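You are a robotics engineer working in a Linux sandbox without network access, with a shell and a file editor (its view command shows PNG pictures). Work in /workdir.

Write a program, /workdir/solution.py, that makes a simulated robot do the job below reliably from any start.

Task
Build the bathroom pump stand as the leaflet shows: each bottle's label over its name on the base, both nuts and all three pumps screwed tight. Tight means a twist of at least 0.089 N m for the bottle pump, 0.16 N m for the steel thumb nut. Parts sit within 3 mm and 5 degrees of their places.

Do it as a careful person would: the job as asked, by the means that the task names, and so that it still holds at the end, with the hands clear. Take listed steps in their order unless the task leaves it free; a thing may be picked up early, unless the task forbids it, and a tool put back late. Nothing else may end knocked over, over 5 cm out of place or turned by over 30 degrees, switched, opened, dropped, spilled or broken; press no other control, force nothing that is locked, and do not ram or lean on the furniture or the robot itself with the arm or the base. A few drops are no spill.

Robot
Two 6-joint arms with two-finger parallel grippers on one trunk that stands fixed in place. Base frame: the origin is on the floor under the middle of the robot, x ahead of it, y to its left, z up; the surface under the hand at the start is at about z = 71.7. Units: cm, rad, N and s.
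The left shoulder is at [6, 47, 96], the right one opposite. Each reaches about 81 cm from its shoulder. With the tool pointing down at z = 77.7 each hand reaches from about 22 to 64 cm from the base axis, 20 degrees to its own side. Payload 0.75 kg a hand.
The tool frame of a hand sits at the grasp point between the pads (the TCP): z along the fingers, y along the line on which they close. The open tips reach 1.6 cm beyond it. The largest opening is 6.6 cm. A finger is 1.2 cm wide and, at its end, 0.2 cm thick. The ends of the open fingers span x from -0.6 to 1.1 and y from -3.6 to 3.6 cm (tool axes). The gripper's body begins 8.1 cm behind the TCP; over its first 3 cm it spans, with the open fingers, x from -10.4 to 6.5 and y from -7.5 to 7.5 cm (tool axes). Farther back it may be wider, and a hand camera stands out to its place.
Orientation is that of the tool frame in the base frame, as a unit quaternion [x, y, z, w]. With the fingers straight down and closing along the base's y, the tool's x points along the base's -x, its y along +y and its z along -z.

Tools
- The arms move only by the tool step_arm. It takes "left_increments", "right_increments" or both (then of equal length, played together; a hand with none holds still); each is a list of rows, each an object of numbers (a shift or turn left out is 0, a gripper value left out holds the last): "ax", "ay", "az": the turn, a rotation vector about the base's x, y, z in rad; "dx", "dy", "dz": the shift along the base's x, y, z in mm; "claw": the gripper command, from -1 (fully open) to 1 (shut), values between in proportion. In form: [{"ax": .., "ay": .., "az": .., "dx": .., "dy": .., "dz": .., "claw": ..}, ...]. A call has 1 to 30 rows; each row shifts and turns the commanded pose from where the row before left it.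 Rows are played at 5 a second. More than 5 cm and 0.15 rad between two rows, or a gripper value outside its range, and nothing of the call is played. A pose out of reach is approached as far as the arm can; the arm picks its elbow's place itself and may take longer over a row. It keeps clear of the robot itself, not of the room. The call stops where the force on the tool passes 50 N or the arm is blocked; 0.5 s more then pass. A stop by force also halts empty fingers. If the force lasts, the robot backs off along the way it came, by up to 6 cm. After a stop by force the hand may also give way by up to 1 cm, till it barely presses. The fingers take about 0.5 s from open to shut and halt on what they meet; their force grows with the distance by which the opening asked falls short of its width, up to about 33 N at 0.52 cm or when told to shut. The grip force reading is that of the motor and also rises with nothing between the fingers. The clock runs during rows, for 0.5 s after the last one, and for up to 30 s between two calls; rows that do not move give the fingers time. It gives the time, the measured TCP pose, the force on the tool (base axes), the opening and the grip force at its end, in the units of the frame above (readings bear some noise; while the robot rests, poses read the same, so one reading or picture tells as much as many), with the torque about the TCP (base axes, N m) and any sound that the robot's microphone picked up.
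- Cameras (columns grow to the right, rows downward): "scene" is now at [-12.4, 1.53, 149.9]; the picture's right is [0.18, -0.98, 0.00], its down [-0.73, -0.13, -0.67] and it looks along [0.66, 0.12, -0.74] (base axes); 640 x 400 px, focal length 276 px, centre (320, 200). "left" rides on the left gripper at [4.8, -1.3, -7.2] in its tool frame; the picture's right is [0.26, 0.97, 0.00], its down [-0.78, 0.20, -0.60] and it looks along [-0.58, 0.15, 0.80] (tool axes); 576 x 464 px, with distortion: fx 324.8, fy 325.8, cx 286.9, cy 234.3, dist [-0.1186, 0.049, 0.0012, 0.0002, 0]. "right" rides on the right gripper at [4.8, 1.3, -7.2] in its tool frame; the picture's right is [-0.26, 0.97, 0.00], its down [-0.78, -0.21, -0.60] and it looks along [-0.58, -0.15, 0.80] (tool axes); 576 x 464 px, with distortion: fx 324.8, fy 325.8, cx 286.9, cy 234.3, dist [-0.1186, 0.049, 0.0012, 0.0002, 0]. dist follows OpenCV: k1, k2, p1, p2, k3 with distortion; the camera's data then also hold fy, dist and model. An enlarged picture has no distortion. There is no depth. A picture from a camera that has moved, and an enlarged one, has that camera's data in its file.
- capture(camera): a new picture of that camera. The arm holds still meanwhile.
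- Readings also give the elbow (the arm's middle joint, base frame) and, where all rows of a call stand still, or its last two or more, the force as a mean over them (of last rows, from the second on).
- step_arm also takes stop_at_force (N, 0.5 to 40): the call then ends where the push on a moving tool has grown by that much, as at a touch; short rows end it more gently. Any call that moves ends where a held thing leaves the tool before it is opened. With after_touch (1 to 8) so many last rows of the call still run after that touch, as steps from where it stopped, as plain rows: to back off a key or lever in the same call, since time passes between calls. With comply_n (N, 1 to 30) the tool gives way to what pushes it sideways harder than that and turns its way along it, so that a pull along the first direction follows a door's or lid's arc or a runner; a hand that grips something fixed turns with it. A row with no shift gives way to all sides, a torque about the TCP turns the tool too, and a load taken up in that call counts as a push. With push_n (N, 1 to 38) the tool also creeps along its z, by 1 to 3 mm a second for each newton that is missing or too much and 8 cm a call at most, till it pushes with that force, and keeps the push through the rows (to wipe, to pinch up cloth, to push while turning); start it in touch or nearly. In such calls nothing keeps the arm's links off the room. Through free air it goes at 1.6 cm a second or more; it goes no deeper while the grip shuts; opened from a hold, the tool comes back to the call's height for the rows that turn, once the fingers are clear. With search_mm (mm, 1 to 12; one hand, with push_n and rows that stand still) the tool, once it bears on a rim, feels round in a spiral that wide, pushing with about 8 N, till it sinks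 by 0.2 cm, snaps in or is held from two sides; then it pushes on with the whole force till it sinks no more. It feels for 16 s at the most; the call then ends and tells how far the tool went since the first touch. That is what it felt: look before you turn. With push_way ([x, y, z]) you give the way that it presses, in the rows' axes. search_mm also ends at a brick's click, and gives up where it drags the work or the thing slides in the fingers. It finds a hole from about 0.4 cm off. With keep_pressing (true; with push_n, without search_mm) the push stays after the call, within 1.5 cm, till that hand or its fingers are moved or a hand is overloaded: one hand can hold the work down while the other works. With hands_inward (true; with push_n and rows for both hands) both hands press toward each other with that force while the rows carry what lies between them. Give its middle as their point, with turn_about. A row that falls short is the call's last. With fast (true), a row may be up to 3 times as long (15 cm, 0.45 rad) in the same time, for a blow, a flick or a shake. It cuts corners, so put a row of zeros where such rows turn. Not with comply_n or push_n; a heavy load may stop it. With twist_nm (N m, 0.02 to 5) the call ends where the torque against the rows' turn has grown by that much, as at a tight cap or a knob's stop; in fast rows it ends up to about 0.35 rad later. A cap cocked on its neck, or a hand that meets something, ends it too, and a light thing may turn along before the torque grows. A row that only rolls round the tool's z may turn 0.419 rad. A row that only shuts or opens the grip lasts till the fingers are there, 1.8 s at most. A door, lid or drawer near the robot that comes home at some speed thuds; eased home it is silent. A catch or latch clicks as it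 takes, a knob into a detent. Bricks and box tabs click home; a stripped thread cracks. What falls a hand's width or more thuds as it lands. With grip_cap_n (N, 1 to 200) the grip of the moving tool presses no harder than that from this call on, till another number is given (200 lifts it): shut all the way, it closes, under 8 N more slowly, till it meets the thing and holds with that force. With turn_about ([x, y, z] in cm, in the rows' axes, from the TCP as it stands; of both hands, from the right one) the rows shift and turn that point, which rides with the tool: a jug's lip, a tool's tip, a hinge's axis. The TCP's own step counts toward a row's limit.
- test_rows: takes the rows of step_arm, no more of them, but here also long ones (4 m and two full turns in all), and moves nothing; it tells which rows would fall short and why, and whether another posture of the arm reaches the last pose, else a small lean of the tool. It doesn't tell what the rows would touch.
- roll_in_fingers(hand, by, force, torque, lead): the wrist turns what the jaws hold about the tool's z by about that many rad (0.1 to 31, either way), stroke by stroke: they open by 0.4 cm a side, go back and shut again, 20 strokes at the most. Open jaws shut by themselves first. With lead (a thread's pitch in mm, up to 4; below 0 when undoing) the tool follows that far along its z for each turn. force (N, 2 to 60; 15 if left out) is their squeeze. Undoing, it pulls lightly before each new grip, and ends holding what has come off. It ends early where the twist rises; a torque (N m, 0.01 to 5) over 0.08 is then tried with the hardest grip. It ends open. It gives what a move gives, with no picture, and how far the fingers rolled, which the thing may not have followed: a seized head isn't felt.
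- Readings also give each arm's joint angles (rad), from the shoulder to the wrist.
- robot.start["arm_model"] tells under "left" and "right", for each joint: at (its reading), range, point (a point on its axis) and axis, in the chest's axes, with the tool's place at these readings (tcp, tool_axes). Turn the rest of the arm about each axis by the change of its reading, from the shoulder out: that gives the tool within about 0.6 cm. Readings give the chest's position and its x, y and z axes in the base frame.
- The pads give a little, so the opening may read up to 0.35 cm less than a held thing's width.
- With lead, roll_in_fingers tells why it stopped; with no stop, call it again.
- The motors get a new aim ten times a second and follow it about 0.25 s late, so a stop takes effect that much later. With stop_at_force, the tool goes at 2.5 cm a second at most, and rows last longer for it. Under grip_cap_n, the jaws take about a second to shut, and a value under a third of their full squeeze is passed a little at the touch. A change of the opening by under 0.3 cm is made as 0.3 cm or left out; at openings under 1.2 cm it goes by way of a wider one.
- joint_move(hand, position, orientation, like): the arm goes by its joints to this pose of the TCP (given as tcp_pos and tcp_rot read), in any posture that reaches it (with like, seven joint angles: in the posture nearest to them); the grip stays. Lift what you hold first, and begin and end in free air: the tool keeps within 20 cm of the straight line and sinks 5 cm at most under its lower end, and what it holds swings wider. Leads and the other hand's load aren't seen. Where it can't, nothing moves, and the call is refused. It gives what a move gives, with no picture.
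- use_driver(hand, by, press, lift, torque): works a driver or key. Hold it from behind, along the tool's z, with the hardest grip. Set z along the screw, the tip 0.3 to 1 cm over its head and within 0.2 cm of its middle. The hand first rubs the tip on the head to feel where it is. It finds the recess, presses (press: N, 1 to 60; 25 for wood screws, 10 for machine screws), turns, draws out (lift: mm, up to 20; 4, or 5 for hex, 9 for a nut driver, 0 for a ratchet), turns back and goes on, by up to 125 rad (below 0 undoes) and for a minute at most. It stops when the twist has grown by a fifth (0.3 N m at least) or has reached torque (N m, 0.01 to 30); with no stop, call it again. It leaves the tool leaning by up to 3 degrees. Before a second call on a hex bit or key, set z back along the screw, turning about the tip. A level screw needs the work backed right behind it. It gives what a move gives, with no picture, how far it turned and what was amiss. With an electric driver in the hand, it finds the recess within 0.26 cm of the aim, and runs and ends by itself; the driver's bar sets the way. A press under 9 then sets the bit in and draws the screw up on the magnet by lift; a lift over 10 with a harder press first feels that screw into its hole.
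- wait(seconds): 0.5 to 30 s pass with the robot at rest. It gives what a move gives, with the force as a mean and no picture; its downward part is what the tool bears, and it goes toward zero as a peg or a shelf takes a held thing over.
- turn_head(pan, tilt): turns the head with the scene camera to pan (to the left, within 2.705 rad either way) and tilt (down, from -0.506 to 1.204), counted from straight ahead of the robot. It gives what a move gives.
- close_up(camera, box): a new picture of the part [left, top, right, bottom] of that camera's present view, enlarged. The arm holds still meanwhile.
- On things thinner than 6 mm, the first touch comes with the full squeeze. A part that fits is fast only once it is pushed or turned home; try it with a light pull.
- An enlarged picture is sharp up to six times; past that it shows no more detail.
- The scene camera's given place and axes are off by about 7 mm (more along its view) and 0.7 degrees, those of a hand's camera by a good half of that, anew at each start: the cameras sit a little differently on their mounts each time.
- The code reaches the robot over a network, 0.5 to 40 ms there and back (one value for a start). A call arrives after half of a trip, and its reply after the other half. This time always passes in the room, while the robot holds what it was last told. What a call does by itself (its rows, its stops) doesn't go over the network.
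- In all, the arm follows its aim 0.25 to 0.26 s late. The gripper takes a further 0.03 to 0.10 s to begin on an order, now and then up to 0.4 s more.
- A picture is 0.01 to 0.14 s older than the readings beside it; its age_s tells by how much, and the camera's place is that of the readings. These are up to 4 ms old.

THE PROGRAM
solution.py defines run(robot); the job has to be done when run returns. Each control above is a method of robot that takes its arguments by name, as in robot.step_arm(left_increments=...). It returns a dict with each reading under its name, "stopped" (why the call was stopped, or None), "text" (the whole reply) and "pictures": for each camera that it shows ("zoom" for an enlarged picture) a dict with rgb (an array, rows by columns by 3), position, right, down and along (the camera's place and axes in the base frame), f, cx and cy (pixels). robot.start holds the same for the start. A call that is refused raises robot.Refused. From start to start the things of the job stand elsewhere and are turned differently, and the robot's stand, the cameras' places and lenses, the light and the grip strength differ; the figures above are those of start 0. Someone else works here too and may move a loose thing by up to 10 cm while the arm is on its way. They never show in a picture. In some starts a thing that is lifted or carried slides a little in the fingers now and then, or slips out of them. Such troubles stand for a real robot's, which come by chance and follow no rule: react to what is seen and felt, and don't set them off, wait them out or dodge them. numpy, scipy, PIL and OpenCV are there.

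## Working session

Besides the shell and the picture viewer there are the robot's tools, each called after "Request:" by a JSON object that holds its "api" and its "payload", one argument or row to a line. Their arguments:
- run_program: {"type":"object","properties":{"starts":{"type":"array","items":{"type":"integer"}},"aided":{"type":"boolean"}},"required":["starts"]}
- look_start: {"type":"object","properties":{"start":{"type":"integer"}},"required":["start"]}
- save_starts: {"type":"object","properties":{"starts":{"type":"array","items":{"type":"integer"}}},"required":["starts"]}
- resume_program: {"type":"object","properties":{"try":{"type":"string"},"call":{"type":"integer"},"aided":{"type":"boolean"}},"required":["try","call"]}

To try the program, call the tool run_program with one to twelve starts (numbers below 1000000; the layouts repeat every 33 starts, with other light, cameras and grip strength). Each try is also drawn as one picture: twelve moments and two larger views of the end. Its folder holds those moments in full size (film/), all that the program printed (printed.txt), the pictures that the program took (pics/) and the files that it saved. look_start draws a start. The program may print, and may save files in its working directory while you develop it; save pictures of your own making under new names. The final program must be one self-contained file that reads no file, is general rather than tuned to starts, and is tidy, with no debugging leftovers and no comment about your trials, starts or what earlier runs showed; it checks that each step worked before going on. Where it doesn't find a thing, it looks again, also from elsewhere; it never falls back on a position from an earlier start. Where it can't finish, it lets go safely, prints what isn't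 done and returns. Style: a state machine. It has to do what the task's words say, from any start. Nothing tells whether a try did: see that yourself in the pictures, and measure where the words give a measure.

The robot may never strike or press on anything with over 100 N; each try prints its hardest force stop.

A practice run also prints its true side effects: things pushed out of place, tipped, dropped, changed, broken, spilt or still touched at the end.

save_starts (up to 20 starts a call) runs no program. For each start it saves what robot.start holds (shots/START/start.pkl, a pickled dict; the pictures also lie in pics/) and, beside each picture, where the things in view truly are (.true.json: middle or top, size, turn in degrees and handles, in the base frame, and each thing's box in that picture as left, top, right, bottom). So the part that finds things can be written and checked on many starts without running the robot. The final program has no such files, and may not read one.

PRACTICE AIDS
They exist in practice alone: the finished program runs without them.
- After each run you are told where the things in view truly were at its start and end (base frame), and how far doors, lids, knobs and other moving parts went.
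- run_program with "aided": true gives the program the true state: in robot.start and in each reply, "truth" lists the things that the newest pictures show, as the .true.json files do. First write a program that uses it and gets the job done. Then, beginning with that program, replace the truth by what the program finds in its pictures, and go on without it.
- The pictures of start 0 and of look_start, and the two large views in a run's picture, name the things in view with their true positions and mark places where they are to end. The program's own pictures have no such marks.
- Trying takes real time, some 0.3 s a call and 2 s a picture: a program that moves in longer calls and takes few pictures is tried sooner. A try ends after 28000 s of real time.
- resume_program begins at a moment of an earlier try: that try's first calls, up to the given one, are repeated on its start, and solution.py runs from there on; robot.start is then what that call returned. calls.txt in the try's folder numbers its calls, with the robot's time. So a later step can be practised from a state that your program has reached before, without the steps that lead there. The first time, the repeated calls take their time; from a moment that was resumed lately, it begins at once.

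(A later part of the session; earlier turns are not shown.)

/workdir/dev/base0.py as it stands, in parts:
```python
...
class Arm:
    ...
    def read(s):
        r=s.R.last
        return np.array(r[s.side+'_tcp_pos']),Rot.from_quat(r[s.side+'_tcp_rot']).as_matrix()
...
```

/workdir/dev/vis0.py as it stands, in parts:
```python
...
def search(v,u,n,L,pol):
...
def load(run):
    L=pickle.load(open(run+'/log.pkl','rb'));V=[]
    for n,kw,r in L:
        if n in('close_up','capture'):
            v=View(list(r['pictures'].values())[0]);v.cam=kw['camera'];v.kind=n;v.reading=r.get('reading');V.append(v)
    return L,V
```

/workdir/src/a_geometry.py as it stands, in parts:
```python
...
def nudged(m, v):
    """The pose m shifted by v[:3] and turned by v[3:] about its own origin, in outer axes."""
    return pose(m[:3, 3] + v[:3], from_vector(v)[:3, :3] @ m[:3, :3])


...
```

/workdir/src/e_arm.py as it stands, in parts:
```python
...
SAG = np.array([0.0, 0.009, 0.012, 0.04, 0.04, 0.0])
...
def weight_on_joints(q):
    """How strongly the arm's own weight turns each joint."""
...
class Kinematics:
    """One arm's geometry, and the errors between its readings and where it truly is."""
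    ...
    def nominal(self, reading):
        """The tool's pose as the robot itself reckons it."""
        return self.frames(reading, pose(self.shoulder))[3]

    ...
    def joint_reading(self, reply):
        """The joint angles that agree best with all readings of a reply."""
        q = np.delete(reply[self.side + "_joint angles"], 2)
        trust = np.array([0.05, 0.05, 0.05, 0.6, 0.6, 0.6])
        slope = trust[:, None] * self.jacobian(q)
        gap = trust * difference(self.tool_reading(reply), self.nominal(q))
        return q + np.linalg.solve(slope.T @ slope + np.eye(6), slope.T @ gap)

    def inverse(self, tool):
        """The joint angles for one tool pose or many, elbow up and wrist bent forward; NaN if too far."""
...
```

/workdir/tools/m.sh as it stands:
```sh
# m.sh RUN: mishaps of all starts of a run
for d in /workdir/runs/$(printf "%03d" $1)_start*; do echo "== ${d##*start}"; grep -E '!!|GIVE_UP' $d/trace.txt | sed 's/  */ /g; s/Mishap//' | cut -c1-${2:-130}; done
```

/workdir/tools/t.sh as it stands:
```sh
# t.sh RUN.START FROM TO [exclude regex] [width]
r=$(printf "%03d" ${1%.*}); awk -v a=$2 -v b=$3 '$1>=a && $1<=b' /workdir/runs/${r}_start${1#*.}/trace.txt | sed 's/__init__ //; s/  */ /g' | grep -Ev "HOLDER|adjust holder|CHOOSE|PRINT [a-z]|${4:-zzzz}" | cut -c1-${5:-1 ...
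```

Request:
{"api": "run_program", "payload": {
  "starts": [1,2,4,6,7,8,9,11,13,14,15,16],
  "aided": true
}}

```text
start 1: the program ran to its end; ended at 881 s after 816 calls; force stops 0; side effects: none; picture: runs/033_start1/film.png
truly, at the start (base frame, cm): pump stand base middle [27.5, 16.5, 77.9], turned 90.0 degrees; square shampoo bottle middle [50.3, 46.6, 77.7], turned 113.0 degrees; square conditioner bottle middle [38.0, 14.7, 77.7], turned 85.0 degrees; square body wash bottle middle [33.4, 35.5, 77.7], turned -136.0 degrees; collar plate middle [47.2, 3.0, 72.9], turned -85.0 degrees; bottle pump middle [29.2, -19.6, 72.9], turned 95.0 degrees; bottle pump middle [32.9, -0.8, 72.3], turned 37.0 degrees; bottle pump middle [24.4, -7.1, 72.3], turned -175.0 degrees; steel thumb nut middle [53.3, -12.8, 71.7], turned 59.0 degrees; steel thumb nut middle [29.6, -20.6, 71.7], turned -4.0 degrees; wooden plate rest middle [47.2, 3.0, 71.8], turned -85.0 degrees; wooden pump holder middle [51.7, -28.1, 76.4], turned -89.0 degrees; pump stand leaflet middle [66.5, 13.4, 84.3], turned -88.0 degrees
truly, at the end (base frame, cm): pump stand base middle [25.0, 20.6, 77.9], turned 89.0 degrees; square shampoo bottle middle [24.9, 14.4, 78.5], turned 89.0 degrees; square conditioner bottle middle [25.0, 20.5, 78.5], turned 89.0 degrees; square body wash bottle middle [25.1, 26.8, 78.5], turned 89.0 degrees; collar plate middle [25.1, 20.5, 83.3], turned 89.0 degrees; bottle pump middle [36.3, -33.6, 72.3], turned -179.0 degrees; bottle pump middle [24.5, 21.0, 81.8], turned -131.0 degrees; bottle pump middle [24.4, -7.1, 72.3], turned -175.0 degrees; steel thumb nut middle [24.8, 9.1, 84.3], turned 65.0 degrees; steel thumb nut middle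 [25.2, 32.1, 84.3], turned 77.0 degrees; wooden plate rest middle [47.2, 3.0, 71.8], turned -85.0 degrees; pump stand leaflet middle [66.5, 13.4, 84.3], turned -88.0 degrees
calls 816 clock 882 cpu 67 mishaps 61 PRINT Not done: the pump isn't tight; the pump isn't in place; the pump isn't in place

start 2: the program ran to its end; ended at 1536 s after 1380 calls; force stops 0; side effects: none; picture: runs/033_start2/film.png
truly, at the start (base frame, cm): pump stand base middle [35.0, 0.2, 78.6], turned -76.0 degrees; square shampoo bottle middle [56.6, 28.4, 78.4], turned -92.0 degrees; square conditioner bottle middle [34.4, 19.8, 78.4], turned -53.0 degrees; square body wash bottle middle [44.9, 18.7, 78.4], turned -22.0 degrees; collar plate middle [54.6, -2.8, 73.6], turned -81.0 degrees; bottle pump middle [38.9, -17.8, 73.2], turned -19.0 degrees; bottle pump middle [31.2, -41.9, 73.2], turned 30.0 degrees; bottle pump middle [49.1, -52.3, 73.2], turned -50.0 degrees; steel thumb nut middle [51.5, -19.5, 72.4], turned 55.0 degrees; steel thumb nut middle [29.0, -55.4, 72.4], turned -160.0 degrees; wooden pump holder middle [43.7, -42.5, 82.9], turned 75.0 degrees; wooden plate rest middle [54.6, -2.8, 72.5], turned -81.0 degrees; pump stand leaflet middle [73.2, -15.1, 85.0], turned -109.0 degrees
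truly, at the end (base frame, cm): pump stand base middle [33.9, 0.0, 78.6], turned -72.0 degrees; square shampoo bottle middle [32.0, 5.9, 79.2], turned -73.0 degrees; square conditioner bottle middle [33.9, 0.0, 79.2], turned -73.0 degrees; square body wash bottle middle [35.9, -5.8, 79.2], turned -73.0 degrees; collar plate middle [34.0, 0.0, 84.0], turned -72.0 degrees; bottle pump middle [33.3, -0.1, 81.9], turned -76.0 degrees; bottle pump middle [31.3, 5.7, 81.9], turned -74.0 degrees; bottle pump middle [35.2, -6.1, 81.9], turned -72.0 degrees; steel thumb nut middle [37.5, -10.9, 85.0], turned -23.0 degrees; steel thumb nut middle [30.4, 11.0, 85.0], turned 122.0 degrees; wooden pump holder middle [43.7, -42.5, 82.9], turned 75.0 degrees
calls 1380 clock 1535 cpu 218 mishaps 16 PRINT The pump stand is built.

start 4: the program ran to its end; ended at 1257 s after 1220 calls; force stops 0; side effects: none; picture: runs/033_start4/film.png
truly, at the start (base frame, cm): pump stand base middle [33.7, 8.1, 78.5], turned 72.0 degrees; square shampoo bottle middle [43.3, 28.5, 78.2], turned 125.0 degrees; square conditioner bottle middle [51.3, 39.1, 78.2], turned 150.0 degrees; square body wash bottle middle [33.6, 37.1, 78.2], turned -92.0 degrees; collar plate middle [53.9, 9.9, 73.4], turned -76.0 degrees; bottle pump middle [39.8, 4.2, 73.0], turned 137.0 degrees; bottle pump middle [56.9, -6.8, 73.1], turned 74.0 degrees; bottle pump middle [37.7, -3.3, 73.0], turned 64.0 degrees; steel thumb nut middle [51.6, -44.0, 72.2], turned 97.0 degrees; steel thumb nut middle [51.0, -7.1, 72.2], turned 141.0 degrees; wooden pump holder middle [61.0, -21.3, 76.9], turned -76.0 degrees; wooden plate rest middle [53.9, 9.9, 72.3], turned -76.0 degrees
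truly, at the end (base frame, cm): pump stand base middle [30.4, 9.1, 78.5], turned 52.0 degrees; square shampoo bottle middle [26.6, 4.2, 79.0], turned 51.0 degrees; square conditioner bottle middle [30.4, 9.1, 79.0], turned 51.0 degrees; square body wash bottle middle [34.2, 14.0, 79.0], turned 51.0 degrees; collar plate middle [30.4, 9.2, 83.8], turned 52.0 degrees; bottle pump middle [30.9, 8.7, 81.8], turned 53.0 degrees; bottle pump middle [34.7, 13.6, 81.8], turned 53.0 degrees; bottle pump middle [27.1, 3.7, 81.8], turned 50.0 degrees; steel thumb nut middle [23.4, 0.0, 84.8], turned 144.0 degrees; steel thumb nut middle [37.4, 18.2, 84.8], turned 168.0 degrees
calls 1220 clock 1256 cpu 99 mishaps 1 PRINT The pump stand is built.

start 6: the program ran to its end; ended at 1047 s after 848 calls; force stops 0; side effects: none; picture: runs/033_start6/film.png
truly, at the start (base frame, cm): pump stand base middle [41.3, -4.5, 79.4], turned -87.0 degrees; square shampoo bottle middle [29.0, 12.5, 79.1], turned 56.0 degrees; square conditioner bottle middle [25.8, 22.9, 79.1], turned -148.0 degrees; square body wash bottle middle [30.2, 33.0, 79.1], turned 99.0 degrees; collar plate middle [55.4, 7.6, 74.3], turned -90.0 degrees; bottle pump middle [47.3, -27.9, 73.6], turned 135.0 degrees; bottle pump middle [50.9, -47.4, 73.7], turned 170.0 degrees; bottle pump middle [42.7, -42.8, 73.7], turned 116.0 degrees; steel thumb nut middle [60.5, -13.1, 73.1], turned 75.0 degrees; steel thumb nut middle [41.4, -37.7, 73.1], turned -99.0 degrees; wooden plate rest middle [55.4, 7.6, 73.2], turned -90.0 degrees; wooden pump holder middle [57.3, -32.9, 77.8], turned -84.0 degrees; pump stand leaflet middle [75.8, 12.7, 85.7], turned -83.0 degrees
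truly, at the end (base frame, cm): pump stand base middle [43.3, -7.3, 79.4], turned -90.0 degrees; square shampoo bottle middle [43.3, -1.1, 79.9], turned -90.0 degrees; square conditioner bottle middle [43.3, -7.2, 79.9], turned -90.0 degrees; square body wash bottle middle [43.2, -13.5, 79.9], turned -90.0 degrees; collar plate middle [43.3, -7.3, 84.7], turned -91.0 degrees; bottle pump middle [28.2, -1.5, 73.7], turned 180.0 degrees; bottle pump middle [33.1, -29.5, 73.7], turned -149.0 degrees; bottle pump middle [42.7, -42.9, 73.7], turned 117.0 degrees; steel thumb nut middle [43.3, 4.2, 86.0], turned -167.0 degrees; steel thumb nut middle [43.2, -18.8, 85.7], turned 171.0 degrees
calls 848 clock 1047 cpu 124 mishaps 7 PRINT Not done: the nut isn't in place; the pump isn't in place; the pump isn't in place; the pump isn't in place

start 7: the program ran to its end; ended at 1010 s after 948 calls; force stops 0; side effects: none; picture: runs/033_start7/film.png
truly, at the start (base frame, cm): pump stand base middle [38.7, 8.8, 78.8], turned 106.0 degrees; square shampoo bottle middle [58.1, 47.9, 78.6], turned 130.0 degrees; square conditioner bottle middle [35.1, 27.7, 78.6], turned 65.0 degrees; square body wash bottle middle [44.5, 28.7, 78.6], turned 31.0 degrees; collar plate middle [57.7, 8.6, 73.8], turned -90.0 degrees; bottle pump middle [67.5, -22.4, 73.4], turned 145.0 degrees; bottle pump middle [41.7, -21.8, 73.4], turned 60.0 degrees; bottle pump middle [50.0, -32.1, 73.2], turned -87.0 degrees; steel thumb nut middle [50.3, -1.3, 72.6], turned -82.0 degrees; steel thumb nut middle [32.1, -15.8, 72.6], turned -101.0 degrees; wooden plate rest middle [57.7, 8.6, 72.7], turned -90.0 degrees; pump stand leaflet middle [79.8, 15.7, 85.2],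 turned -81.0 degrees
truly, at the end (base frame, cm): pump stand base middle [38.4, 8.9, 78.8], turned 105.0 degrees; square shampoo bottle middle [40.0, 2.9, 79.4], turned 104.0 degrees; square conditioner bottle middle [38.4, 8.9, 79.4], turned 104.0 degrees; square body wash bottle middle [36.8, 14.9, 79.4], turned 105.0 degrees; collar plate middle [38.5, 8.8, 84.2], turned -75.0 degrees; bottle pump middle [67.5, -22.4, 73.4], turned 145.0 degrees; bottle pump middle [39.0, 9.1, 82.1], turned 109.0 degrees; bottle pump middle [40.7, 2.9, 82.1], turned 94.0 degrees; steel thumb nut middle [41.4, -2.2, 85.2], turned -57.0 degrees; steel thumb nut middle [35.3, 19.9, 85.2], turned -1.0 degrees
calls 948 clock 1010 cpu 63 mishaps 1 PRINT Not done: the pump isn't in place

start 8: the program ran to its end; ended at 1427 s after 1324 calls; force stops 0; side effects: none; picture: runs/033_start8/film.png
truly, at the start (base frame, cm): pump stand base middle [44.1, 18.6, 79.8], turned -105.0 degrees; square shampoo bottle middle [71.8, 33.3, 79.5], turned 91.0 degrees; square conditioner bottle middle [57.6, 56.0, 79.5], turned -135.0 degrees; square body wash bottle middle [58.2, 31.7, 79.5], turned 47.0 degrees; collar plate middle [52.6, -2.6, 74.7], turned -96.0 degrees; bottle pump middle [31.1, -4.0, 74.1], turned 79.0 degrees; bottle pump middle [52.0, -49.7, 74.1], turned -33.0 degrees; bottle pump middle [58.2, -18.1, 74.3], turned -45.0 degrees; steel thumb nut middle [57.1, -13.6, 73.5], turned -94.0 degrees; steel thumb nut middle [26.4, -0.8, 73.5], turned -178.0 degrees; wooden plate rest middle [52.6, -2.6, 73.6], turned -96.0 degrees; wooden pump holder middle [48.4, -34.4, 78.2], turned -96.0 degrees; pump stand leaflet middle [72.8, -4.9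, 86.1], turned -96.0 degrees
truly, at the end (base frame, cm): pump stand base middle [43.5, 18.7, 79.8], turned -105.0 degrees; square shampoo bottle middle [45.1, 24.7, 80.3], turned -107.0 degrees; square conditioner bottle middle [43.5, 18.7, 80.3], turned -107.0 degrees; square body wash bottle middle [41.9, 12.8, 80.3], turned -107.0 degrees; collar plate middle [43.6, 18.8, 85.1], turned -105.0 degrees; bottle pump middle [41.2, 12.9, 83.1], turned -106.0 degrees; bottle pump middle [44.5, 24.9, 83.1], turned -106.0 degrees; bottle pump middle [42.8, 18.9, 83.1], turned -104.0 degrees; steel thumb nut middle [40.5, 7.6, 86.1], turned -43.0 degrees; steel thumb nut middle [46.5, 29.8, 86.1], turned 68.0 degrees
calls 1324 clock 1426 cpu 111 mishaps 3 PRINT The pump stand is built.

start 9: the program ran to its end; ended at 1258 s after 1181 calls; force stops 0; side effects: none; picture: runs/033_start9/film.png
truly, at the start (base frame, cm): pump stand base middle [38.3, 6.6, 78.2], turned -79.0 degrees; square shampoo bottle middle [57.2, 27.2, 78.0], turned -91.0 degrees; square conditioner bottle middle [36.4, 29.1, 78.0], turned 21.0 degrees; square body wash bottle middle [50.9, 55.5, 78.0], turned 169.0 degrees; collar plate middle [57.9, 4.6, 73.2], turned -92.0 degrees; bottle pump middle [58.2, -32.1, 72.8], turned 28.0 degrees; bottle pump middle [42.6, -19.5, 72.8], turned 39.0 degrees; bottle pump middle [47.4, -28.6, 72.8], turned -86.0 degrees; steel thumb nut middle [27.1, -33.7, 72.0], turned 63.0 degrees; steel thumb nut middle [30.4, -11.4, 72.0], turned 60.0 degrees; wooden pump holder middle [52.2, -28.0, 76.7], turned -95.0 degrees; wooden plate rest middle [57.9, 4.6, 72.1], turned -92.0 degrees
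truly, at the end (base frame, cm): pump stand base middle [38.3, 6.5, 78.2], turned -80.0 degrees; square shampoo bottle middle [37.3, 12.7, 78.8], turned -81.0 degrees; square conditioner bottle middle [38.3, 6.5, 78.8], turned -82.0 degrees; square body wash bottle middle [39.4, 0.4, 78.8], turned -82.0 degrees; collar plate middle [38.4, 6.5, 83.6], turned -80.0 degrees; bottle pump middle [36.6, 12.5, 81.5], turned -79.0 degrees; bottle pump middle [37.6, 6.4, 81.5], turned -79.0 degrees; bottle pump middle [38.7, 0.3, 81.5], turned -80.0 degrees; steel thumb nut middle [36.4, 17.9, 84.6], turned -19.0 degrees; steel thumb nut middle [40.3, -4.8, 84.6], turned -28.0 degrees
calls 1181 clock 1257 cpu 123 mishaps 0 PRINT The pump stand is built.

start 11: the program ran to its end; ended at 1476 s after 1594 calls; force stops 0; side effects: none; picture: runs/033_start11/film.png
truly, at the start (base frame, cm): pump stand base middle [32.9, -3.2, 79.9], turned 129.0 degrees; square shampoo bottle middle [24.8, 19.2, 79.7], turned -178.0 degrees; square conditioner bottle middle [36.8, 45.9, 79.7], turned -69.0 degrees; square body wash bottle middle [23.5, 26.2, 79.7], turned 29.0 degrees; collar plate middle [48.6, 4.2, 74.8], turned -65.0 degrees; bottle pump middle [44.9, -38.9, 74.2], turned -127.0 degrees; bottle pump middle [70.1, -34.0, 74.2], turned -42.0 degrees; bottle pump middle [49.5, -12.7, 74.0], turned -82.0 degrees; steel thumb nut middle [45.1, -17.2, 73.7], turned -36.0 degrees; steel thumb nut middle [40.4, -27.3, 73.7], turned -48.0 degrees; wooden plate rest middle [48.6, 4.2, 73.8], turned -65.0 degrees; pump stand leaflet middle [67.3, 19.4, 86.2], turned -76.0 degrees; wooden pump holder middle [60.1, -28.3, 78.4], turned -96.0 degrees
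truly, at the end (base frame, cm): pump stand base middle [32.8, -3.4, 79.9], turned 129.0 degrees; square shampoo bottle middle [36.8, -8.2, 80.5], turned 129.0 degrees; square conditioner bottle middle [32.8, -3.4, 80.5], turned 128.0 degrees; square body wash bottle middle [28.9, 1.4, 80.5], turned 128.0 degrees; collar plate middle [32.9, -3.3, 85.3], turned -51.0 degrees; bottle pump middle [29.4, 1.9, 83.2], turned 132.0 degrees; bottle pump middle [37.0, -7.6, 83.6], turned 156.0 degrees; bottle pump middle [33.3, -2.9, 83.2], turned 137.0 degrees; steel thumb nut middle [40.1, -12.3, 86.2], turned 86.0 degrees; steel thumb nut middle [25.5, 5.5, 86.2], turned 72.0 degrees
calls 1594 clock 1476 cpu 133 mishaps 44 PRINT Not done: the pump isn't tight

start 13: the program ran to its end; ended at 537 s after 480 calls; force stops 0; side effects: none; picture: runs/033_start13/film.png
truly, at the start (base frame, cm): pump stand base middle [32.4, 4.0, 79.3], turned -92.0 degrees; square shampoo bottle middle [45.7, 33.0, 79.1], turned -156.0 degrees; square conditioner bottle middle [30.7, 37.5, 79.1], turned -158.0 degrees; square body wash bottle middle [32.7, 29.9, 79.1], turned 113.0 degrees; collar plate middle [44.3, 4.0, 74.2], turned -80.0 degrees; bottle pump middle [50.2, -17.5, 74.7], turned 10.0 degrees; bottle pump middle [39.9, -18.3, 73.9], turned -94.0 degrees; bottle pump middle [42.5, -33.0, 74.7], turned 168.0 degrees; steel thumb nut middle [22.6, 1.4, 73.1], turned 151.0 degrees; steel thumb nut middle [30.8, -14.8, 73.1], turned 55.0 degrees; wooden pump holder middle [45.6, -21.7, 77.8], turned -80.0 degrees; wooden plate rest middle [44.3, 4.0, 73.2], turned -80.0 degrees; pump stand leaflet middle [65.3, 2.0, 85.7], turned -74.0 degrees
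truly, at the end (base frame, cm): pump stand base middle [32.6, 3.8, 79.3], turned -91.0 degrees; square shampoo bottle middle [32.7, 10.0, 79.9], turned -91.0 degrees; square conditioner bottle middle [32.5, 3.9, 79.9], turned -91.0 degrees; square body wash bottle middle [32.4, -2.4, 79.9], turned -90.0 degrees; collar plate middle [32.5, 3.8, 84.7], turned -91.0 degrees; bottle pump middle [39.9, -18.3, 73.9], turned -94.0 degrees; bottle pump middle [42.5, -33.0, 74.7], turned 168.0 degrees; steel thumb nut middle [22.6, 1.4, 73.1], turned 151.0 degrees; steel thumb nut middle [32.3, -7.7, 85.6], turned -49.0 degrees
calls 480 clock 537 cpu 46 mishaps 2 PRINT Not done: the nut isn't in place; the pump isn't in place; the pump isn't in place; the pump isn't in place

start 14: the program ran to its end; ended at 1362 s after 1228 calls; force stops 0; side effects: none; picture: runs/033_start14/film.png
truly, at the start (base frame, cm): pump stand base middle [30.0, 10.4, 79.6], turned 95.0 degrees; square shampoo bottle middle [24.4, 29.8, 79.4], turned -6.0 degrees; square conditioner bottle middle [40.9, 48.0, 79.4], turned 86.0 degrees; square body wash bottle middle [42.7, 25.3, 79.4], turned -119.0 degrees; collar plate middle [43.3, 5.2, 74.5], turned -68.0 degrees; bottle pump middle [39.7, -25.1, 74.0], turned -143.0 degrees; bottle pump middle [37.3, -12.3, 75.5], turned -21.0 degrees; bottle pump middle [42.0, -18.0, 75.0], turned -175.0 degrees; steel thumb nut middle [36.7, -18.0, 73.4], turned 152.0 degrees; steel thumb nut middle [35.7, -6.5, 73.4], turned -22.0 degrees; wooden plate rest middle [43.3, 5.2, 73.5], turned -68.0 degrees; wooden pump holder middle [44.5, -23.1, 78.1], turned -97.0 degrees; pump stand leaflet middle [69.4, 7.2, 85.9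], turned -87.0 degrees
truly, at the end (base frame, cm): pump stand base middle [30.0, 10.5, 79.6], turned 95.0 degrees; square shampoo bottle middle [30.5, 4.3, 80.2], turned 94.0 degrees; square conditioner bottle middle [30.0, 10.5, 80.2], turned 94.0 degrees; square body wash bottle middle [29.4, 16.7, 80.2], turned 95.0 degrees; collar plate middle [30.0, 10.4, 85.0], turned -85.0 degrees; bottle pump middle [30.7, 10.6, 82.9], turned 98.0 degrees; bottle pump middle [31.2, 4.4, 82.9], turned 95.0 degrees; bottle pump middle [42.0, -18.0, 75.0], turned -175.0 degrees; steel thumb nut middle [28.9, 22.0, 85.9], turned -143.0 degrees; steel thumb nut middle [31.0, -0.9, 85.9], turned 66.0 degrees
calls 1228 clock 1362 cpu 223 mishaps 8 PRINT Not done: the pump isn't in place

start 15: the program ran to its end; ended at 293 s after 234 calls; force stops 0; side effects: none; picture: runs/033_start15/film.png
truly, at the start (base frame, cm): pump stand base middle [25.4, 18.8, 78.1], turned 128.0 degrees; square shampoo bottle middle [34.6, 64.2, 77.9], turned -173.0 degrees; square conditioner bottle middle [36.9, 49.7, 73.5], turned -50.0 degrees; square body wash bottle middle [45.6, 30.7, 74.9], turned -149.0 degrees; collar plate middle [40.7, 29.7, 73.0], turned -59.0 degrees; bottle pump middle [45.0, -13.3, 73.5], turned 169.0 degrees; bottle pump middle [41.8, -27.4, 72.6], turned 165.0 degrees; bottle pump middle [55.3, -24.9, 72.6], turned -45.0 degrees; steel thumb nut middle [46.8, 11.3, 71.9], turned 114.0 degrees; steel thumb nut middle [58.7, 12.5, 71.9], turned -106.0 degrees; wooden plate rest middle [40.5, 29.8, 72.0], turned -58.0 degrees; pump stand leaflet middle [62.2, 33.1, 84.4], turned -59.0 degrees; wooden pump holder middle [49.0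, -12.1, 76.6], turned -78.0 degrees
truly, at the end (base frame, cm): pump stand base middle [25.4, 18.8, 78.1], turned 128.0 degrees; square shampoo bottle middle [29.3, 14.0, 78.7], turned 128.0 degrees; square conditioner bottle middle [25.4, 18.8, 78.7], turned 129.0 degrees; square body wash bottle middle [45.6, 30.7, 74.9], turned -149.0 degrees; collar plate middle [40.7, 29.7, 73.0], turned -59.0 degrees; bottle pump middle [45.0, -13.3, 73.5], turned 169.0 degrees; bottle pump middle [41.8, -27.4, 72.6], turned 165.0 degrees; bottle pump middle [55.3, -24.9, 72.6], turned -45.0 degrees; steel thumb nut middle [46.8, 11.3, 71.9], turned 114.0 degrees; steel thumb nut middle [58.7, 12.5, 71.9], turned -106.0 degrees
calls 234 clock 293 cpu 54 mishaps 3 PRINT Not done: the body wash bottle isn't in place; the plate isn't in place; the nut isn't in place; the nut isn't in place; the pump isn't in place; the pump isn't in place; the pump isn't in place

start 16: the program ran to its end; ended at 560 s after 522 calls; force stops 0; side effects: none; picture: runs/033_start16/film.png
truly, at the start (base frame, cm): pump stand base middle [25.8, 12.6, 79.2], turned -114.0 degrees; square shampoo bottle middle [23.1, 62.2, 79.0], turned -80.0 degrees; square conditioner bottle middle [34.5, 36.1, 79.0], turned -70.0 degrees; square body wash bottle middle [47.1, 57.3, 79.0], turned -17.0 degrees; collar plate middle [49.7, 18.0, 74.1], turned -81.0 degrees; bottle pump middle [34.3, -23.0, 73.8], turned 52.0 degrees; bottle pump middle [35.1, -11.9, 73.8], turned 179.0 degrees; steel thumb nut middle [61.2, -21.8, 73.0], turned -140.0 degrees; steel thumb nut middle [36.2, -39.8, 73.0], turned -71.0 degrees; wooden pump holder middle [52.0, -17.2, 77.7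], turned -78.0 degrees; wooden plate rest middle [49.7, 18.0, 73.1], turned -81.0 degrees; pump stand leaflet middle [69.9, 18.7, 85.6], turned -82.0 degrees
truly, at the end (base frame, cm): pump stand base middle [25.9, 12.1, 79.2], turned -114.0 degrees; square shampoo bottle middle [28.4, 17.8, 79.8], turned -114.0 degrees; square conditioner bottle middle [25.8, 12.1, 79.8], turned -114.0 degrees; square body wash bottle middle [23.4, 6.4, 79.8], turned -114.0 degrees; collar plate middle [25.9, 12.1, 84.6], turned -114.0 degrees; bottle pump middle [34.3, -23.0, 73.8], turned 52.0 degrees; bottle pump middle [60.1, -14.2, 73.8], turned -153.0 degrees; bottle pump middle [35.1, -11.9, 73.8], turned 179.0 degrees; steel thumb nut middle [61.2, -21.8, 73.0], turned -140.0 degrees; steel thumb nut middle [21.3, 1.6, 85.5], turned 169.0 degrees
calls 522 clock 560 cpu 60 mishaps 4 PRINT Not done: the nut isn't in place; the pump isn't in place; the pump isn't in place; the pump isn't in place
```

```bash
cd /workdir; sh tools/m.sh 33 120 | awk '{k=$0; sub(/^ *[0-9]+ [0-9]+/,"",k); if(k==p){c++}else{if(c)print "   x" c; c=0; print}; p=k}' | head -120
```

```text
== 1
 625 681 !! RELEASE pump0 ('the hand is held back') @ take_stock<follow<pass_through<release
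 711 780 !! SEAT pump0 ('the hand is held back') @ take_stock<follow<steer<_aim<seat
 727 797 !! LIFT pump0 ("the stand isn't where it was") @ see_stand<lift
   x4
 816 882 !! TURN pump0 ('the arm has no straight way to its aim') @ line<pass_through<turn
 816 882 !! RECOVER pump0 ('the arm has no straight way to its aim') @ line<pass_through<get_clear<_travel<park<recover
   x52
== 11
 234 266 !! SEAT conditioner ('the hand is held back') @ take_stock<follow<steer<_aim<seat
 747 776 !! GRIP pump1 ("the hand can't turn that far") @ twist<feel_idling<grip
   x1
1045 1072 !! SEAT pump2 ("the stand isn't where it was") @ see_stand<_aim<seat
1053 1080 !! GRIP pump2 ("the stand isn't where it was") @ see_stand<see_mounted<_still_mounted<grip
1076 1100 !! LIFT pump2 ("the stand isn't where it was") @ see_stand<lift
1083 1105 !! GRIP pump2 ("the stand isn't where it was") @ see_stand<see_mounted<_still_mounted<grip
1109 1126 !! SEAT pump2 ("the stand isn't where it was") @ see_stand<seat
1142 1157 !! TURN pump2 ("the stand isn't where it was") @ see_stand<see_mounted<_still_mounted<turn
1154 1165 !! GRIP pump2 ("the stand isn't where it was") @ see_stand<see_mounted<_still_mounted<grip
   x34
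1571 1446 GIVE_UP pump2
== 13
 61 86 !! EXAMINE nut1 ("the nut isn't where it was thought") @ examine
   x1
 479 531 GIVE_UP -
== 14
 102 151 !! EXAMINE pump2 ("the pump isn't where it was thought") @ examine
 123 173 !! EXAMINE pump1 ("the pump isn't where it was thought") @ examine
 969 1043 !! TURN pump0 ('stopped in row 3 (right hand): the held thing left the tool; the commanded pose is now the mea
1104 1210 !! EXAMINE pump2 ("the pump isn't where it was thought") @ examine
   x4
1228 1362 GIVE_UP pump2
== 15
 55 77 !! EXAMINE conditioner ("the bottle isn't where it was thought") @ examine
 84 106 !! EXAMINE pump2 ("the pump isn't where it was thought") @ examine
   x1
 233 286 GIVE_UP -
== 16
 86 117 !! EXAMINE nut1 ("the nut isn't where it was thought") @ examine
   x3
 521 551 GIVE_UP -
== 2
 218 269 !! GRASP plate ('the hand is held back') @ take_stock<follow<pass_through<grasp
 641 710 !! RELEASE pump2 ("the stand isn't where it was") @ see_stand<see_mounted<_still_mounted<release
 656 735 !! EXAMINE pump2 ("the pump isn't where it was thought") @ examine
   x2
 694 783 !! EXAMINE pump2 ('the hand is held back') @ take_stock<follow<glide<_travel<travel<look_at<examine<examine
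 708 809 !! GRASP pump2 ("the pump isn't where it was") @ grasp
 719 820 !! EXAMINE pump2 ("the pump isn't where it was thought") @ examine
   x3
 820 967 !! SEAT pump0 ('the hand is held back') @ take_stock<follow<steer<_aim<seat
   x1
 849 975 !! CARRY pump0 ('there is no place for the pump') @ _replan<carry
 850 1008 !! PUT_BACK pump0 ('stopped in row 5 (right hand): the held thing left the tool; the commanded pose is now the
 979 1138 !! EXAMINE pump2 ("the pump isn't where it was thought") @ examine
== 4
 555 620 !! TURN nut1 ("the stand isn't where it was") @ see_stand<see_mounted<_still_mounted<turn
== 6
 204 240 !! SEAT body ('the hand is held back') @ take_stock<follow<steer<_aim<seat
   x1
 638 737 !! TURN nut0 ("the fingers didn't close on the nut") @ turn
 787 960 GIVE_UP nut0
 790 970 !! GRASP holder ("the holder isn't where it was") @ grasp
   x3
== 7
 336 380 !! GRIP nut0 ('the fingers have met something') @ reach<grip
 947 1002 GIVE_UP -
== 8
 238 272 !! GRASP plate ('stopped in row 8 (right hand): the held thing left the tool; the commanded pose is now the mea
 300 349 !! SEAT plate ('the hand is held back') @ take_stock<follow<steer<_aim<seat
   x1
== 9
```

```bash
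cd /workdir && cat > tools/bm.sh <<'EOF'
# bm.sh RUN.START: moments at which the base moved
r=$(printf "%03d" ${1%.*}); python3 - <<PY
import re
last=None;st=''
for l in open('/workdir/runs/${r}_start${1#*.}/trace.txt'):
    w=l.split()
    if len(w)==4 and w[2].isupper(): st=st.split('>')[-1]+'>'+w[2]+' '+w[3] if w[2]!='CHOOSE' else st
    m=re.search(r'see_stand \(([-\d.]+),([-\d.]+),[-\d.]+ y([-\d.]+)',l)
    if m:
        p=[float(x) for x in m.groups()]
        if last and (abs(p[0]-last[0])+abs(p[1]-last[1])>0.8 or abs(p[2]-last[2])>2): print('${1}',w[0],st,[round(a-b,1) for a,b in zip(p,last)])
        last=p
PY
EOF
for s in 1 2 4 6 7 8 9 11 13 14 16; do sh tools/bm.sh 33.$s; done; sh tools/t.sh 33.1 585 730 'fit<|twist|adjust' 150
```

```text
33.1 715 RECOVER pump0>RELEASE pump0 [-0.5, 0.7, -1.5]
33.1 731 RECOVER pump0>RELEASE pump0 [-0.4, 0.6, 0.5]
33.1 746 RECOVER pump0>RELEASE pump0 [-0.3, 0.7, 0.1]
33.1 780 RECOVER pump0>RELEASE pump0 [-0.4, 0.7, 0.1]
33.1 795 RECOVER pump0>RELEASE pump0 [-0.5, 0.8, 0.2]
33.2 813 CARRY pump0>SEAT pump0 [-1.2, -0.6, 4.4]
33.4 578 CARRY pump1>SEAT pump1 [-1.6, 0.9, -9.3]
33.4 772 GRIP pump1>TURN pump1 [-0.2, 0.2, -4.5]
33.4 1192 GRIP pump0>TURN pump0 [-0.3, 0.1, -2.5]
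33.4 1206 GRIP pump0>TURN pump0 [-0.2, 0.1, -3.9]
 586 628 see_load (27.47,16.34,98.22 y-150.0 t0.9) ERR[ 0.13 -0.1 0.33] y-149 t0 open2.9 
 586 628 SEAT pump0
 588 628 see_stand (27.56,16.50,71.19 y89.6 t0.0) ERR[0.16 0. 0.19] y90 t0 drift[-0.01 0.01 -0. ] 0.04 
 591 630 see_load (27.51,16.43,95.82 y-149.8 t0.8) ERR[ 0.13 -0.08 0.31] y-150 t1 open2.9 
 593 630 see_stand (27.60,16.49,71.19 y90.0 t0.0) ERR[ 0.2 -0.01 0.19] y90 t0 drift[-0.04 -0.03 -0. ] 0.02 
 598 635 steer 5 steps, miss d[-0.12 0.02 0.03|-0.3 0.3 0.0] 
 599 637 press miss d[0.06 0.04 0.06|0.0 0.1 -6.4] F[-2.0, -11.2, 0.2] 
 599 637 lower to 9.30 at 9.36 
 600 639 press miss d[0.15 0.06 0.20|-0.5 0.3 -7.1] F[-0.9, -6.5, 2.1] 
 600 639 lower to 7.60 at 7.80 
 601 643 press miss d[0.04 0.10 0.19|-0.0 -0.2 -16.9] F[-0.7, -9.1, 1.8] 
 601 643 lower to 1.70 at 1.89 
 602 645 press miss d[-0.04 0.40 1.09|0.6 -0.7 0.3] F[-0.2, 7.0, 4.6] 
 602 645 lower to -0.30 at 0.79 
 603 647 press miss d[-0.14 0.25 -0.52|0.1 -0.3 0.4] F[2.5, 12.4, -5.0] 
 603 647 lower to 1.40 at 0.88 
 605 647 see_load (27.47,16.75,85.63 y-149.8 t0.2) ERR[0.1 0.06 0.23] y-150 t2 open2.9 
 607 647 see_stand (27.56,16.44,71.18 y89.7 t0.0) ERR[ 0.16 -0.16 0.18] y90 t0 drift[-0.03 -0.08 -0.01] 0.07 
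 612 652 steer 5 steps, miss d[0.02 0.09 0.33|-0.1 0.2 -0.2] 
 613 654 press miss d[0.26 0.08 1.02|0.6 -0.2 -3.8] F[-1.5, -11.2, 9.3] 
 613 654 lower to -0.30 at 0.72 
 614 655 press miss d[0.10 -0.15 -0.67|-0.4 0.1 -3.4] F[1.7, 15.2, -4.3] 
 614 655 lower to 1.40 at 0.73 
 616 655 see_load (27.66,16.31,85.58 y-153.9 t0.1) ERR[0.14 0.06 0.28] y-154 t2 open2.9 
 618 655 see_stand (27.57,16.43,71.18 y89.8 t0.0) ERR[ 0.17 -0.17 0.18] y90 t0 drift[-0.03 -0.08 -0.01] 0.11 
 621 658 steer 3 steps, miss d[0.03 -0.05 0.01|-0.2 -0.7 -2.4] 
 622 660 press miss d[0.06 0.24 0.89|1.0 -0.2 -3.2] F[0.3, 2.4, 3.8] 
 622 660 lower to -0.30 at 0.59 
 623 678 feel_in 0.15 clock: 677.6 left_tcp_pos: [16.75, 59.69, 108.17] left_tcp_rot: [-0.453, 0.891, -0.015, -0.005] left_wrist_force: [0.6, -0.9, -4
 623 678 RELEASE pump0
 625 681 !! RELEASE pump0 Mishap('the hand is held back') @ take_stock<follow<pass_through<release
 625 681 RECOVER pump0
 626 686 REVIEW pump0
 632 686 find leaflet(66,13) holder(52,-28) base(28,16) pump0(28,16) pump1(37,-31) pump2(25,-4) 
 632 686 EXAMINE pump0
 636 691 fit_mounted pump0 (0.07,-0.05,13.52 y116.2 t0.9) TRUE z13.7 y116 t0 
 636 691 examine pump0 (27.62,16.56,84.72 y-154.0 t0.9) ERR[0.1 0.05 0.03] y-154 t0 w0.00 frontTrue 
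 636 691 GRIP pump0
 636 691 stroke pump0 l w3.0 t0 o1.4 c0.0 slot0 [-3. 2.7] for [ 2. -4.29] 
 640 695 see_stand (27.59,16.56,71.19 y89.8 t0.0) ERR[ 0.19 -0.04 0.19] y90 t0 drift[-0.02 0.03 -0. ] 0.13 
 640 695 fit_mounted pump0 (0.04,0.06,13.61 y116.1 t1.8) TRUE z13.7 y116 t0 
 641 698 steer 0 steps, miss d[0.01 0.01 -0.00|-0.0 0.1 -0.3] 
 642 699 steer 0 steps, miss d[-0.01 -0.06 0.08|0.1 -0.2 -0.1] 
 642 699 LIFT pump0
 643 701 set_opening left 0.0 -> 2.94 grip32.9 
 644 702 press miss d[0.01 -0.07 -0.07|0.0 -0.1 0.1] F[-0.3, -1.8, -6.7] 
 644 702 lower to 1.70 at 1.63 
 646 702 see_stand (27.53,16.65,71.19 y90.0 t0.0) ERR[0.13 0.05 0.19] y90 t0 drift[-0.02 0.03 -0. ] 0.13 
 647 704 SEAT pump0
 649 704 see_stand (27.66,16.56,71.20 y90.0 t0.0) ERR[ 0.26 -0.04 0.2 ] y90 t0 drift[ 0.14 -0.06 0.01] -0.02 
 652 706 see_load (27.59,16.71,86.72 y91.6 t0.9) ERR[ 0.26 -0.06 0.31] y92 t0 open2.94 
 654 706 see_stand (27.65,16.55,71.20 y89.9 t0.0) ERR[ 0.25 -0.05 0.2 ] y90 t0 drift[ 0.14 -0.07 0.01] -0.07 
 655 707 steer 1 steps, miss d[-0.01 0.02 0.04|0.5 0.1 5.5] 
 656 709 press miss d[0.14 -0.30 0.93|-0.8 -0.1 0.3] F[-0.9, 0.8, 17.3] 
 656 709 lower to -0.30 at 0.63 
 657 710 press miss d[0.12 -0.17 0.03|-0.2 0.2 0.3] F[-0.7, -0.6, -6.4] 
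 657 710 lower to 1.40 at 1.43 
 659 710 see_load (27.83,16.39,86.55 y91.2 t1.2) ERR[ 0.41 -0.26 0.54] y93 t4 open2.94 
 661 710 see_stand (27.67,16.55,71.21 y89.9 t0.0) ERR[ 0.27 -0.05 0.21] y90 t0 drift[ 0.13 -0.07 0.02] -0.10 
 663 713 steer 2 steps, miss d[0.02 0.05 0.02|-0.2 -0.2 0.1] 
 664 714 press miss d[0.03 -0.10 0.71|-0.0 0.2 0.2] F[-5.2, 9.1, 13.5] 
 664 714 lower to -0.30 at 0.41 
 665 716 press miss d[-0.03 0.02 -0.19|-0.3 0.1 0.4] F[2.7, -1.5, -5.2] 
 665 716 lower to 1.40 at 1.21 
 667 716 see_load (27.57,16.58,85.97 y93.0 t0.7) ERR[0.26 0.01 0.37] y94 t0 open2.94 
 669 716 see_stand (27.66,16.56,71.21 y89.9 t0.0) ERR[ 0.26 -0.04 0.21] y90 t0 drift[ 0.13 -0.06 0.02] -0.12 
 670 717 steer 1 steps, miss d[0.06 -0.05 -0.07|-0.4 0.2 1.1] 
 671 719 press miss d[0.17 -0.21 1.12|-0.5 -0.3 11.0] F[-3.5, 7.5, 16.3] 
 671 719 lower to -0.30 at 0.82 
 672 736 feel_in 0.81 clock: 735.7 left_tcp_pos: [27.52, 16.79, 87.89] left_tcp_rot: [0.992, 0.13, -0.002, 0.003] left_wrist_force: [-5.1, 3.8, 11.0] 
 673 737 press miss d[0.03 0.04 -0.60|1.1 1.0 10.8] F[2.4, -4.7, -2.5] 
 673 737 lower to 1.40 at 0.80 
 675 737 see_load (27.75,16.61,85.86 y101.9 t2.2) ERR[ 0.46 -0.09 0.54] y103 t3 open2.94 
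 677 737 see_stand (27.69,16.54,71.21 y89.6 t0.0) ERR[ 0.29 -0.06 0.21] y90 t0 drift[ 0.12 -0.06 0.02] -0.07 
 682 742 steer 5 steps, miss d[-0.06 0.04 -0.15|-0.4 0.4 0.8] 
 683 744 press miss d[0.20 -0.17 0.78|-0.2 0.3 0.7] F[-6.0, 9.5, 15.5] 
 683 744 lower to -0.30 at 0.48 
 684 745 press miss d[0.21 -0.13 0.03|-0.9 -0.1 0.7] F[4.3, -5.1, -3.6] 
 684 745 lower to 1.40 at 1.43 
 686 745 see_load (27.77,16.48,86.24 y92.1 t1.0) ERR[ 0.27 -0.03 0.53] y93 t1 open2.94 
 688 745 see_stand (27.65,16.56,71.22 y89.9 t0.0) ERR[ 0.25 -0.04 0.22] y90 t0 drift[ 0.12 -0.06 0.02] -0.09 
 691 749 steer 3 steps, miss d[-0.02 0.01 0.14|-0.2 0.4 -10.3] 
 692 750 press miss d[0.23 -0.06 1.08|-0.4 -0.3 8.7] F[-2.2, 9.3, 20.0] 
 692 750 lower to -0.30 at 0.78 
 693 752 press miss d[0.03 -0.07 0.03|-1.0 -0.2 8.8] F[6.2, -6.0, -3.8] 
 693 752 lower to 1.40 at 1.43 
 695 752 see_load (27.72,16.38,86.48 y99.7 t2.1) ERR[ 0.44 -0.13 0.65] y101 t3 open2.94 
 697 752 see_stand (27.68,16.55,71.22 y89.6 t0.0) ERR[ 0.28 -0.05 0.22] y90 t0 drift[ 0.11 -0.05 0.03] -0.06 
 702 758 steer 5 steps, miss d[-0.05 0.06 -0.05|0.2 -0.4 -0.3] 
 703 759 press miss d[0.10 -0.15 0.82|-0.5 -0.3 5.7] F[-5.4, 7.8, 17.2] 
 703 759 lower to -0.30 at 0.52 
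 704 776 feel_in 0.45 clock: 775.9 left_tcp_pos: [27.42, 17.4, 87.1] left_tcp_rot: [0.994, 0.102, 0.036, 0.026] left_wrist_force: [-6.8, 1.0, 11.7] le
 705 777 press miss d[0.27 0.11 -0.95|0.3 -0.7 -9.4] F[5.0, -15.4, -8.6] 
 705 777 lower to 1.40 at 0.45 
 707 777 see_load (27.92,16.81,85.18 y82.0 t0.5) ERR[0.41 0.01 0.47] y83 t1 open2.94 
 709 777 see_stand (27.65,16.64,71.22 y89.9 t0.0) ERR[ 0.25 -0.06 0.22] y90 t0 drift[ 0.11 -0.05 0.03] -0.07 
 711 780 !! SEAT pump0 Mishap('the hand is held back') @ take_stock<follow<steer<_aim<seat
 711 780 RECOVER pump0
 711 780 RELEASE pump0
 715 782 see_stand (27.15,17.35,71.21 y88.4 t0.0) ERR[ 0.35 -0.05 0.21] y89 t0 drift[ 0.1 -0.05 0.02] -0.07 
 715 782 fit_mounted pump0 (0.09,0.08,13.60 y-12.1 t0.9) TRUE z13.7 y-13 t0 
 715 782 GRIP pump0
 715 782 stroke pump0 l w3.0 t0 o1.4 c0.0 slot0 [-2.1 3.6] for [-0.24 6.04] 
 718 786 see_stand (27.00,17.30,71.19 y88.3 t0.0) ERR[ 0.2 -0.1 0.19] y89 t0 drift[-0.02 -0.1 -0. ] 0.08 
 718 786 fit_mounted pump0 (0.00,-0.01,13.63 y-12.7 t1.3) TRUE z13.7 y-13 t0 
 720 790 steer 1 steps, miss d[0.10 -0.05 0.00|-0.9 -1.0 -0.1] 
 723 793 steer 2 steps, miss d[-0.05 0.01 -0.04|-0.4 -0.0 0.1] 
 723 793 LIFT pump0
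 724 795 set_opening left 0.0 -> 2.94 grip33.0 
 725 797 press miss d[-0.23 0.32 -1.28|1.4 1.1 0.1] F[-1.5, 2.9, -21.2] 
 725 797 lower to 1.70 at 0.42 
 727 797 !! LIFT pump0 Mishap("the stand isn't where it was") @ see_stand<lift
 727 797 RECOVER pump0
 727 797 RELEASE pump0
```

```bash
cd /workdir && cat > dev/fr_1.py <<'EOF'
# reconstruct commanded joint aims from the logs
exec(open('/workdir/dev/lib.py').read())
def series(run):
    start,L=pickle.load(open(run+'/log.pkl','rb'));out={}
    for side in('left','right'):
        K=Kinematics(side,start);r=K.joint_reading(start);aim=r-SAG*weight_on_joints(r);T=K.nominal(aim);R=[];seg=0
        for n,name,kw,rep in L:
            if name!='step_arm' or isinstance(rep,str) or side+'_increments' not in kw: continue
            A=[aim]
            for row in kw[side+'_increments']:
                T=nudged(T,np.array([row.get(k,0) for k in('dx','dy','dz','ax','ay','az')])/(10,10,10,1,1,1));A.append(K.inverse(T))
            aim=A[-1];r0=r;r=K.joint_reading(rep)
            if rep['stopped'] or 'push_n' in kw or 'out of reach' in rep['text']:
                aim=r-SAG*weight_on_joints(r);T=K.nominal(aim);seg+=1;continue
            R.append(dict(n=n,aim=aim,A=np.array(A),r0=r0,r=r,seg=seg,w=weight_on_joints(r),op=rep[side+'_gripper_width'],gf=rep[side+'_grip_force'],fast='fast' in kw,F=rep[side+'_wrist_force'],Tq=rep[side+'_wrist_torque'],K=K))
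        out[side]=R
    return out
if __name__=='__main__':
  for run in sorted(glob.glob('/workdir/runs/033_start*')):
    S=series(run)
    for side,R in S.items():
        R=[x for x in R if x['seg']==0 and x['gf']<5];txt=''
        for j in range(6):
            X=[(1,np.sign(x['r'][j]-x['r0'][j]),x['w'][j],np.sign(x['r'][j]-x['r0'][j])*abs(x['w'][j]),x['aim'][j]-x['r'][j]) for x in R if abs(x['r'][j]-x['r0'][j])>.01 and (np.diff(x['A'][:,j])*np.sign(x['r'][j]-x['r0'][j])>-1e-4).all()]
            X=np.array(X);cols=[0,1,2] if j in(1,2,3,4) else [0,1];c=np.linalg.lstsq(X[:,cols],X[:,-1])[0];res=X[:,-1]-X[:,cols]@c
            txt+=f' | f{c[1]*1e3:5.1f}'+(f' s{-c[2]*1e3:3.0f}' if len(c)>2 else '')+f' r{res.std()*1e3:.1f}'
        print(run.split('start')[1].rjust(2),side[0],f'{len(R):3d}',txt)
EOF
python3 dev/fr_1.py
```

```text
 1 l 101  | f  6.0 r4.6 | f  9.6 s 11 r5.0 | f  8.1 s  9 r4.9 | f  2.3 s 36 r3.2 | f  1.5 s 22 r4.8 | f  5.1 r6.3
 1 r  94  | f  4.2 r2.8 | f 11.2 s 12 r4.9 | f  7.6 s 39 r5.0 | f  1.7 s 28 r3.0 | f  2.0 s -2 r4.3 | f  5.8 r5.3
11 l  23  | f  3.7 r2.1 | f  6.8 s  4 r4.0 | f  8.5 s -5 r6.2 | f  1.0 s 56 r3.1 | f  2.4 s 72 r3.1 | f  5.1 r4.8
11 r  28  | f  4.4 r4.7 | f 13.4 s 19 r4.3 | f  7.9 s 71 r7.5 | f  3.2 s 57 r6.0 | f  1.3 s 17 r6.5 | f  6.4 r6.3
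13 l  31  | f  2.4 r3.0 | f 11.0 s 16 r4.1 | f  7.9 s 11 r4.1 | f  3.3 s 35 r3.2 | f  0.4 s 60 r3.1 | f  4.3 r4.8
13 r  74  | f  5.2 r2.9 | f 11.1 s 17 r3.8 | f  7.8 s 14 r3.8 | f  1.7 s 26 r4.6 | f  2.1 s 21 r3.3 | f  8.2 r5.7
14 l 195  | f  8.1 r8.7 | f  7.9 s  9 r7.5 | f  6.5 s  6 r8.9 | f  1.6 s 39 r4.6 | f  4.0 s  3 r7.8 | f  7.2 r14.4
14 r 123  | f  4.6 r3.2 | f 10.2 s  9 r5.0 | f 10.0 s 17 r9.1 | f  1.8 s 85 r4.6 | f  1.1 s 40 r6.9 | f  6.6 r5.6
15 l  59  | f  5.0 r3.1 | f  9.8 s  9 r6.9 | f  9.8 s 22 r8.3 | f  3.0 s 35 r4.2 | f  2.0 s 18 r6.0 | f  8.0 r5.2
15 r  19  | f  3.7 r3.0 | f 13.5 s 18 r4.6 | f  6.1 s 60 r8.0 | f  0.8 s 58 r3.5 | f  1.4 s 14 r4.9 | f  3.7 r4.5
16 l  51  | f  3.6 r4.6 | f 12.0 s 12 r5.1 | f 11.0 s  8 r6.6 | f  4.1 s  3 r5.1 | f  0.8 s 11 r6.3 | f  5.9 r7.4
16 r  77  | f  5.3 r4.0 | f 12.0 s 12 r4.0 | f  7.7 s  3 r7.9 | f  3.1 s 15 r4.5 | f  0.9 s 25 r7.0 | f  7.2 r5.1
 2 l  20  | f  4.5 r2.8 | f  8.8 s  9 r3.2 | f  7.9 s 17 r4.2 | f  2.7 s 80 r7.3 | f  0.9 s  6 r3.9 | f  8.9 r7.7
 2 r  89  | f  3.5 r3.2 | f 11.0 s 13 r4.7 | f  7.5 s 14 r8.1 | f  0.6 s 46 r4.7 | f  1.5 s -8 r4.7 | f  7.0 r6.6
 4 l 233  | f  4.1 r5.2 | f 11.8 s 12 r5.5 | f  7.5 s  9 r8.2 | f  1.6 s 48 r4.3 | f  2.0 s 45 r6.1 | f  5.9 r8.3
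 4 r 107  | f  2.8 r5.8 | f 13.3 s 18 r6.1 | f  8.0 s 18 r11.6 | f  1.3 s 62 r6.4 | f  1.2 s 41 r6.6 | f  6.9 r7.7
 6 l  42  | f  3.5 r3.2 | f  9.3 s 13 r3.3 | f  5.9 s 33 r7.4 | f  2.1 s 26 r4.6 | f  1.9 s -2 r5.5 | f  6.8 r7.0
 6 r  29  | f  2.8 r2.1 | f 10.3 s 15 r3.3 | f  7.6 s 33 r4.0 | f  2.9 s 33 r3.3 | f  2.3 s 47 r3.8 | f  6.0 r4.0
 7 l  29  | f  3.4 r3.6 | f 11.0 s 11 r6.9 | f  8.0 s 21 r8.0 | f  1.0 s 44 r4.5 | f  1.4 s 15 r5.0 | f  6.8 r6.9
 7 r 115  | f  3.9 r3.6 | f 11.1 s 12 r5.4 | f  6.8 s  7 r9.7 | f  1.5 s 50 r4.4 | f  0.5 s-22 r6.5 | f  6.3 r5.5
 8 l  21  | f  1.8 r3.8 | f  7.0 s  6 r3.9 | f  9.5 s 25 r6.0 | f  2.4 s 36 r4.3 | f  1.0 s  1 r5.5 | f  4.2 r9.1
 8 r  34  | f  3.0 r3.5 | f 14.6 s 18 r6.2 | f  5.3 s -6 r9.0 | f  2.5 s 45 r5.9 | f  1.8 s 20 r5.4 | f  5.4 r6.9
 9 l  94  | f  4.9 r5.8 | f 10.6 s 10 r5.6 | f  9.9 s  1 r9.1 | f  0.6 s 76 r5.8 | f  1.6 s 16 r6.1 | f  8.4 r7.9
 9 r 113  | f  3.8 r5.0 | f  9.7 s 11 r6.5 | f  6.9 s 27 r8.2 | f  2.5 s 39 r5.2 | f -0.6 s-16 r6.1 | f  7.3 r6.6
```

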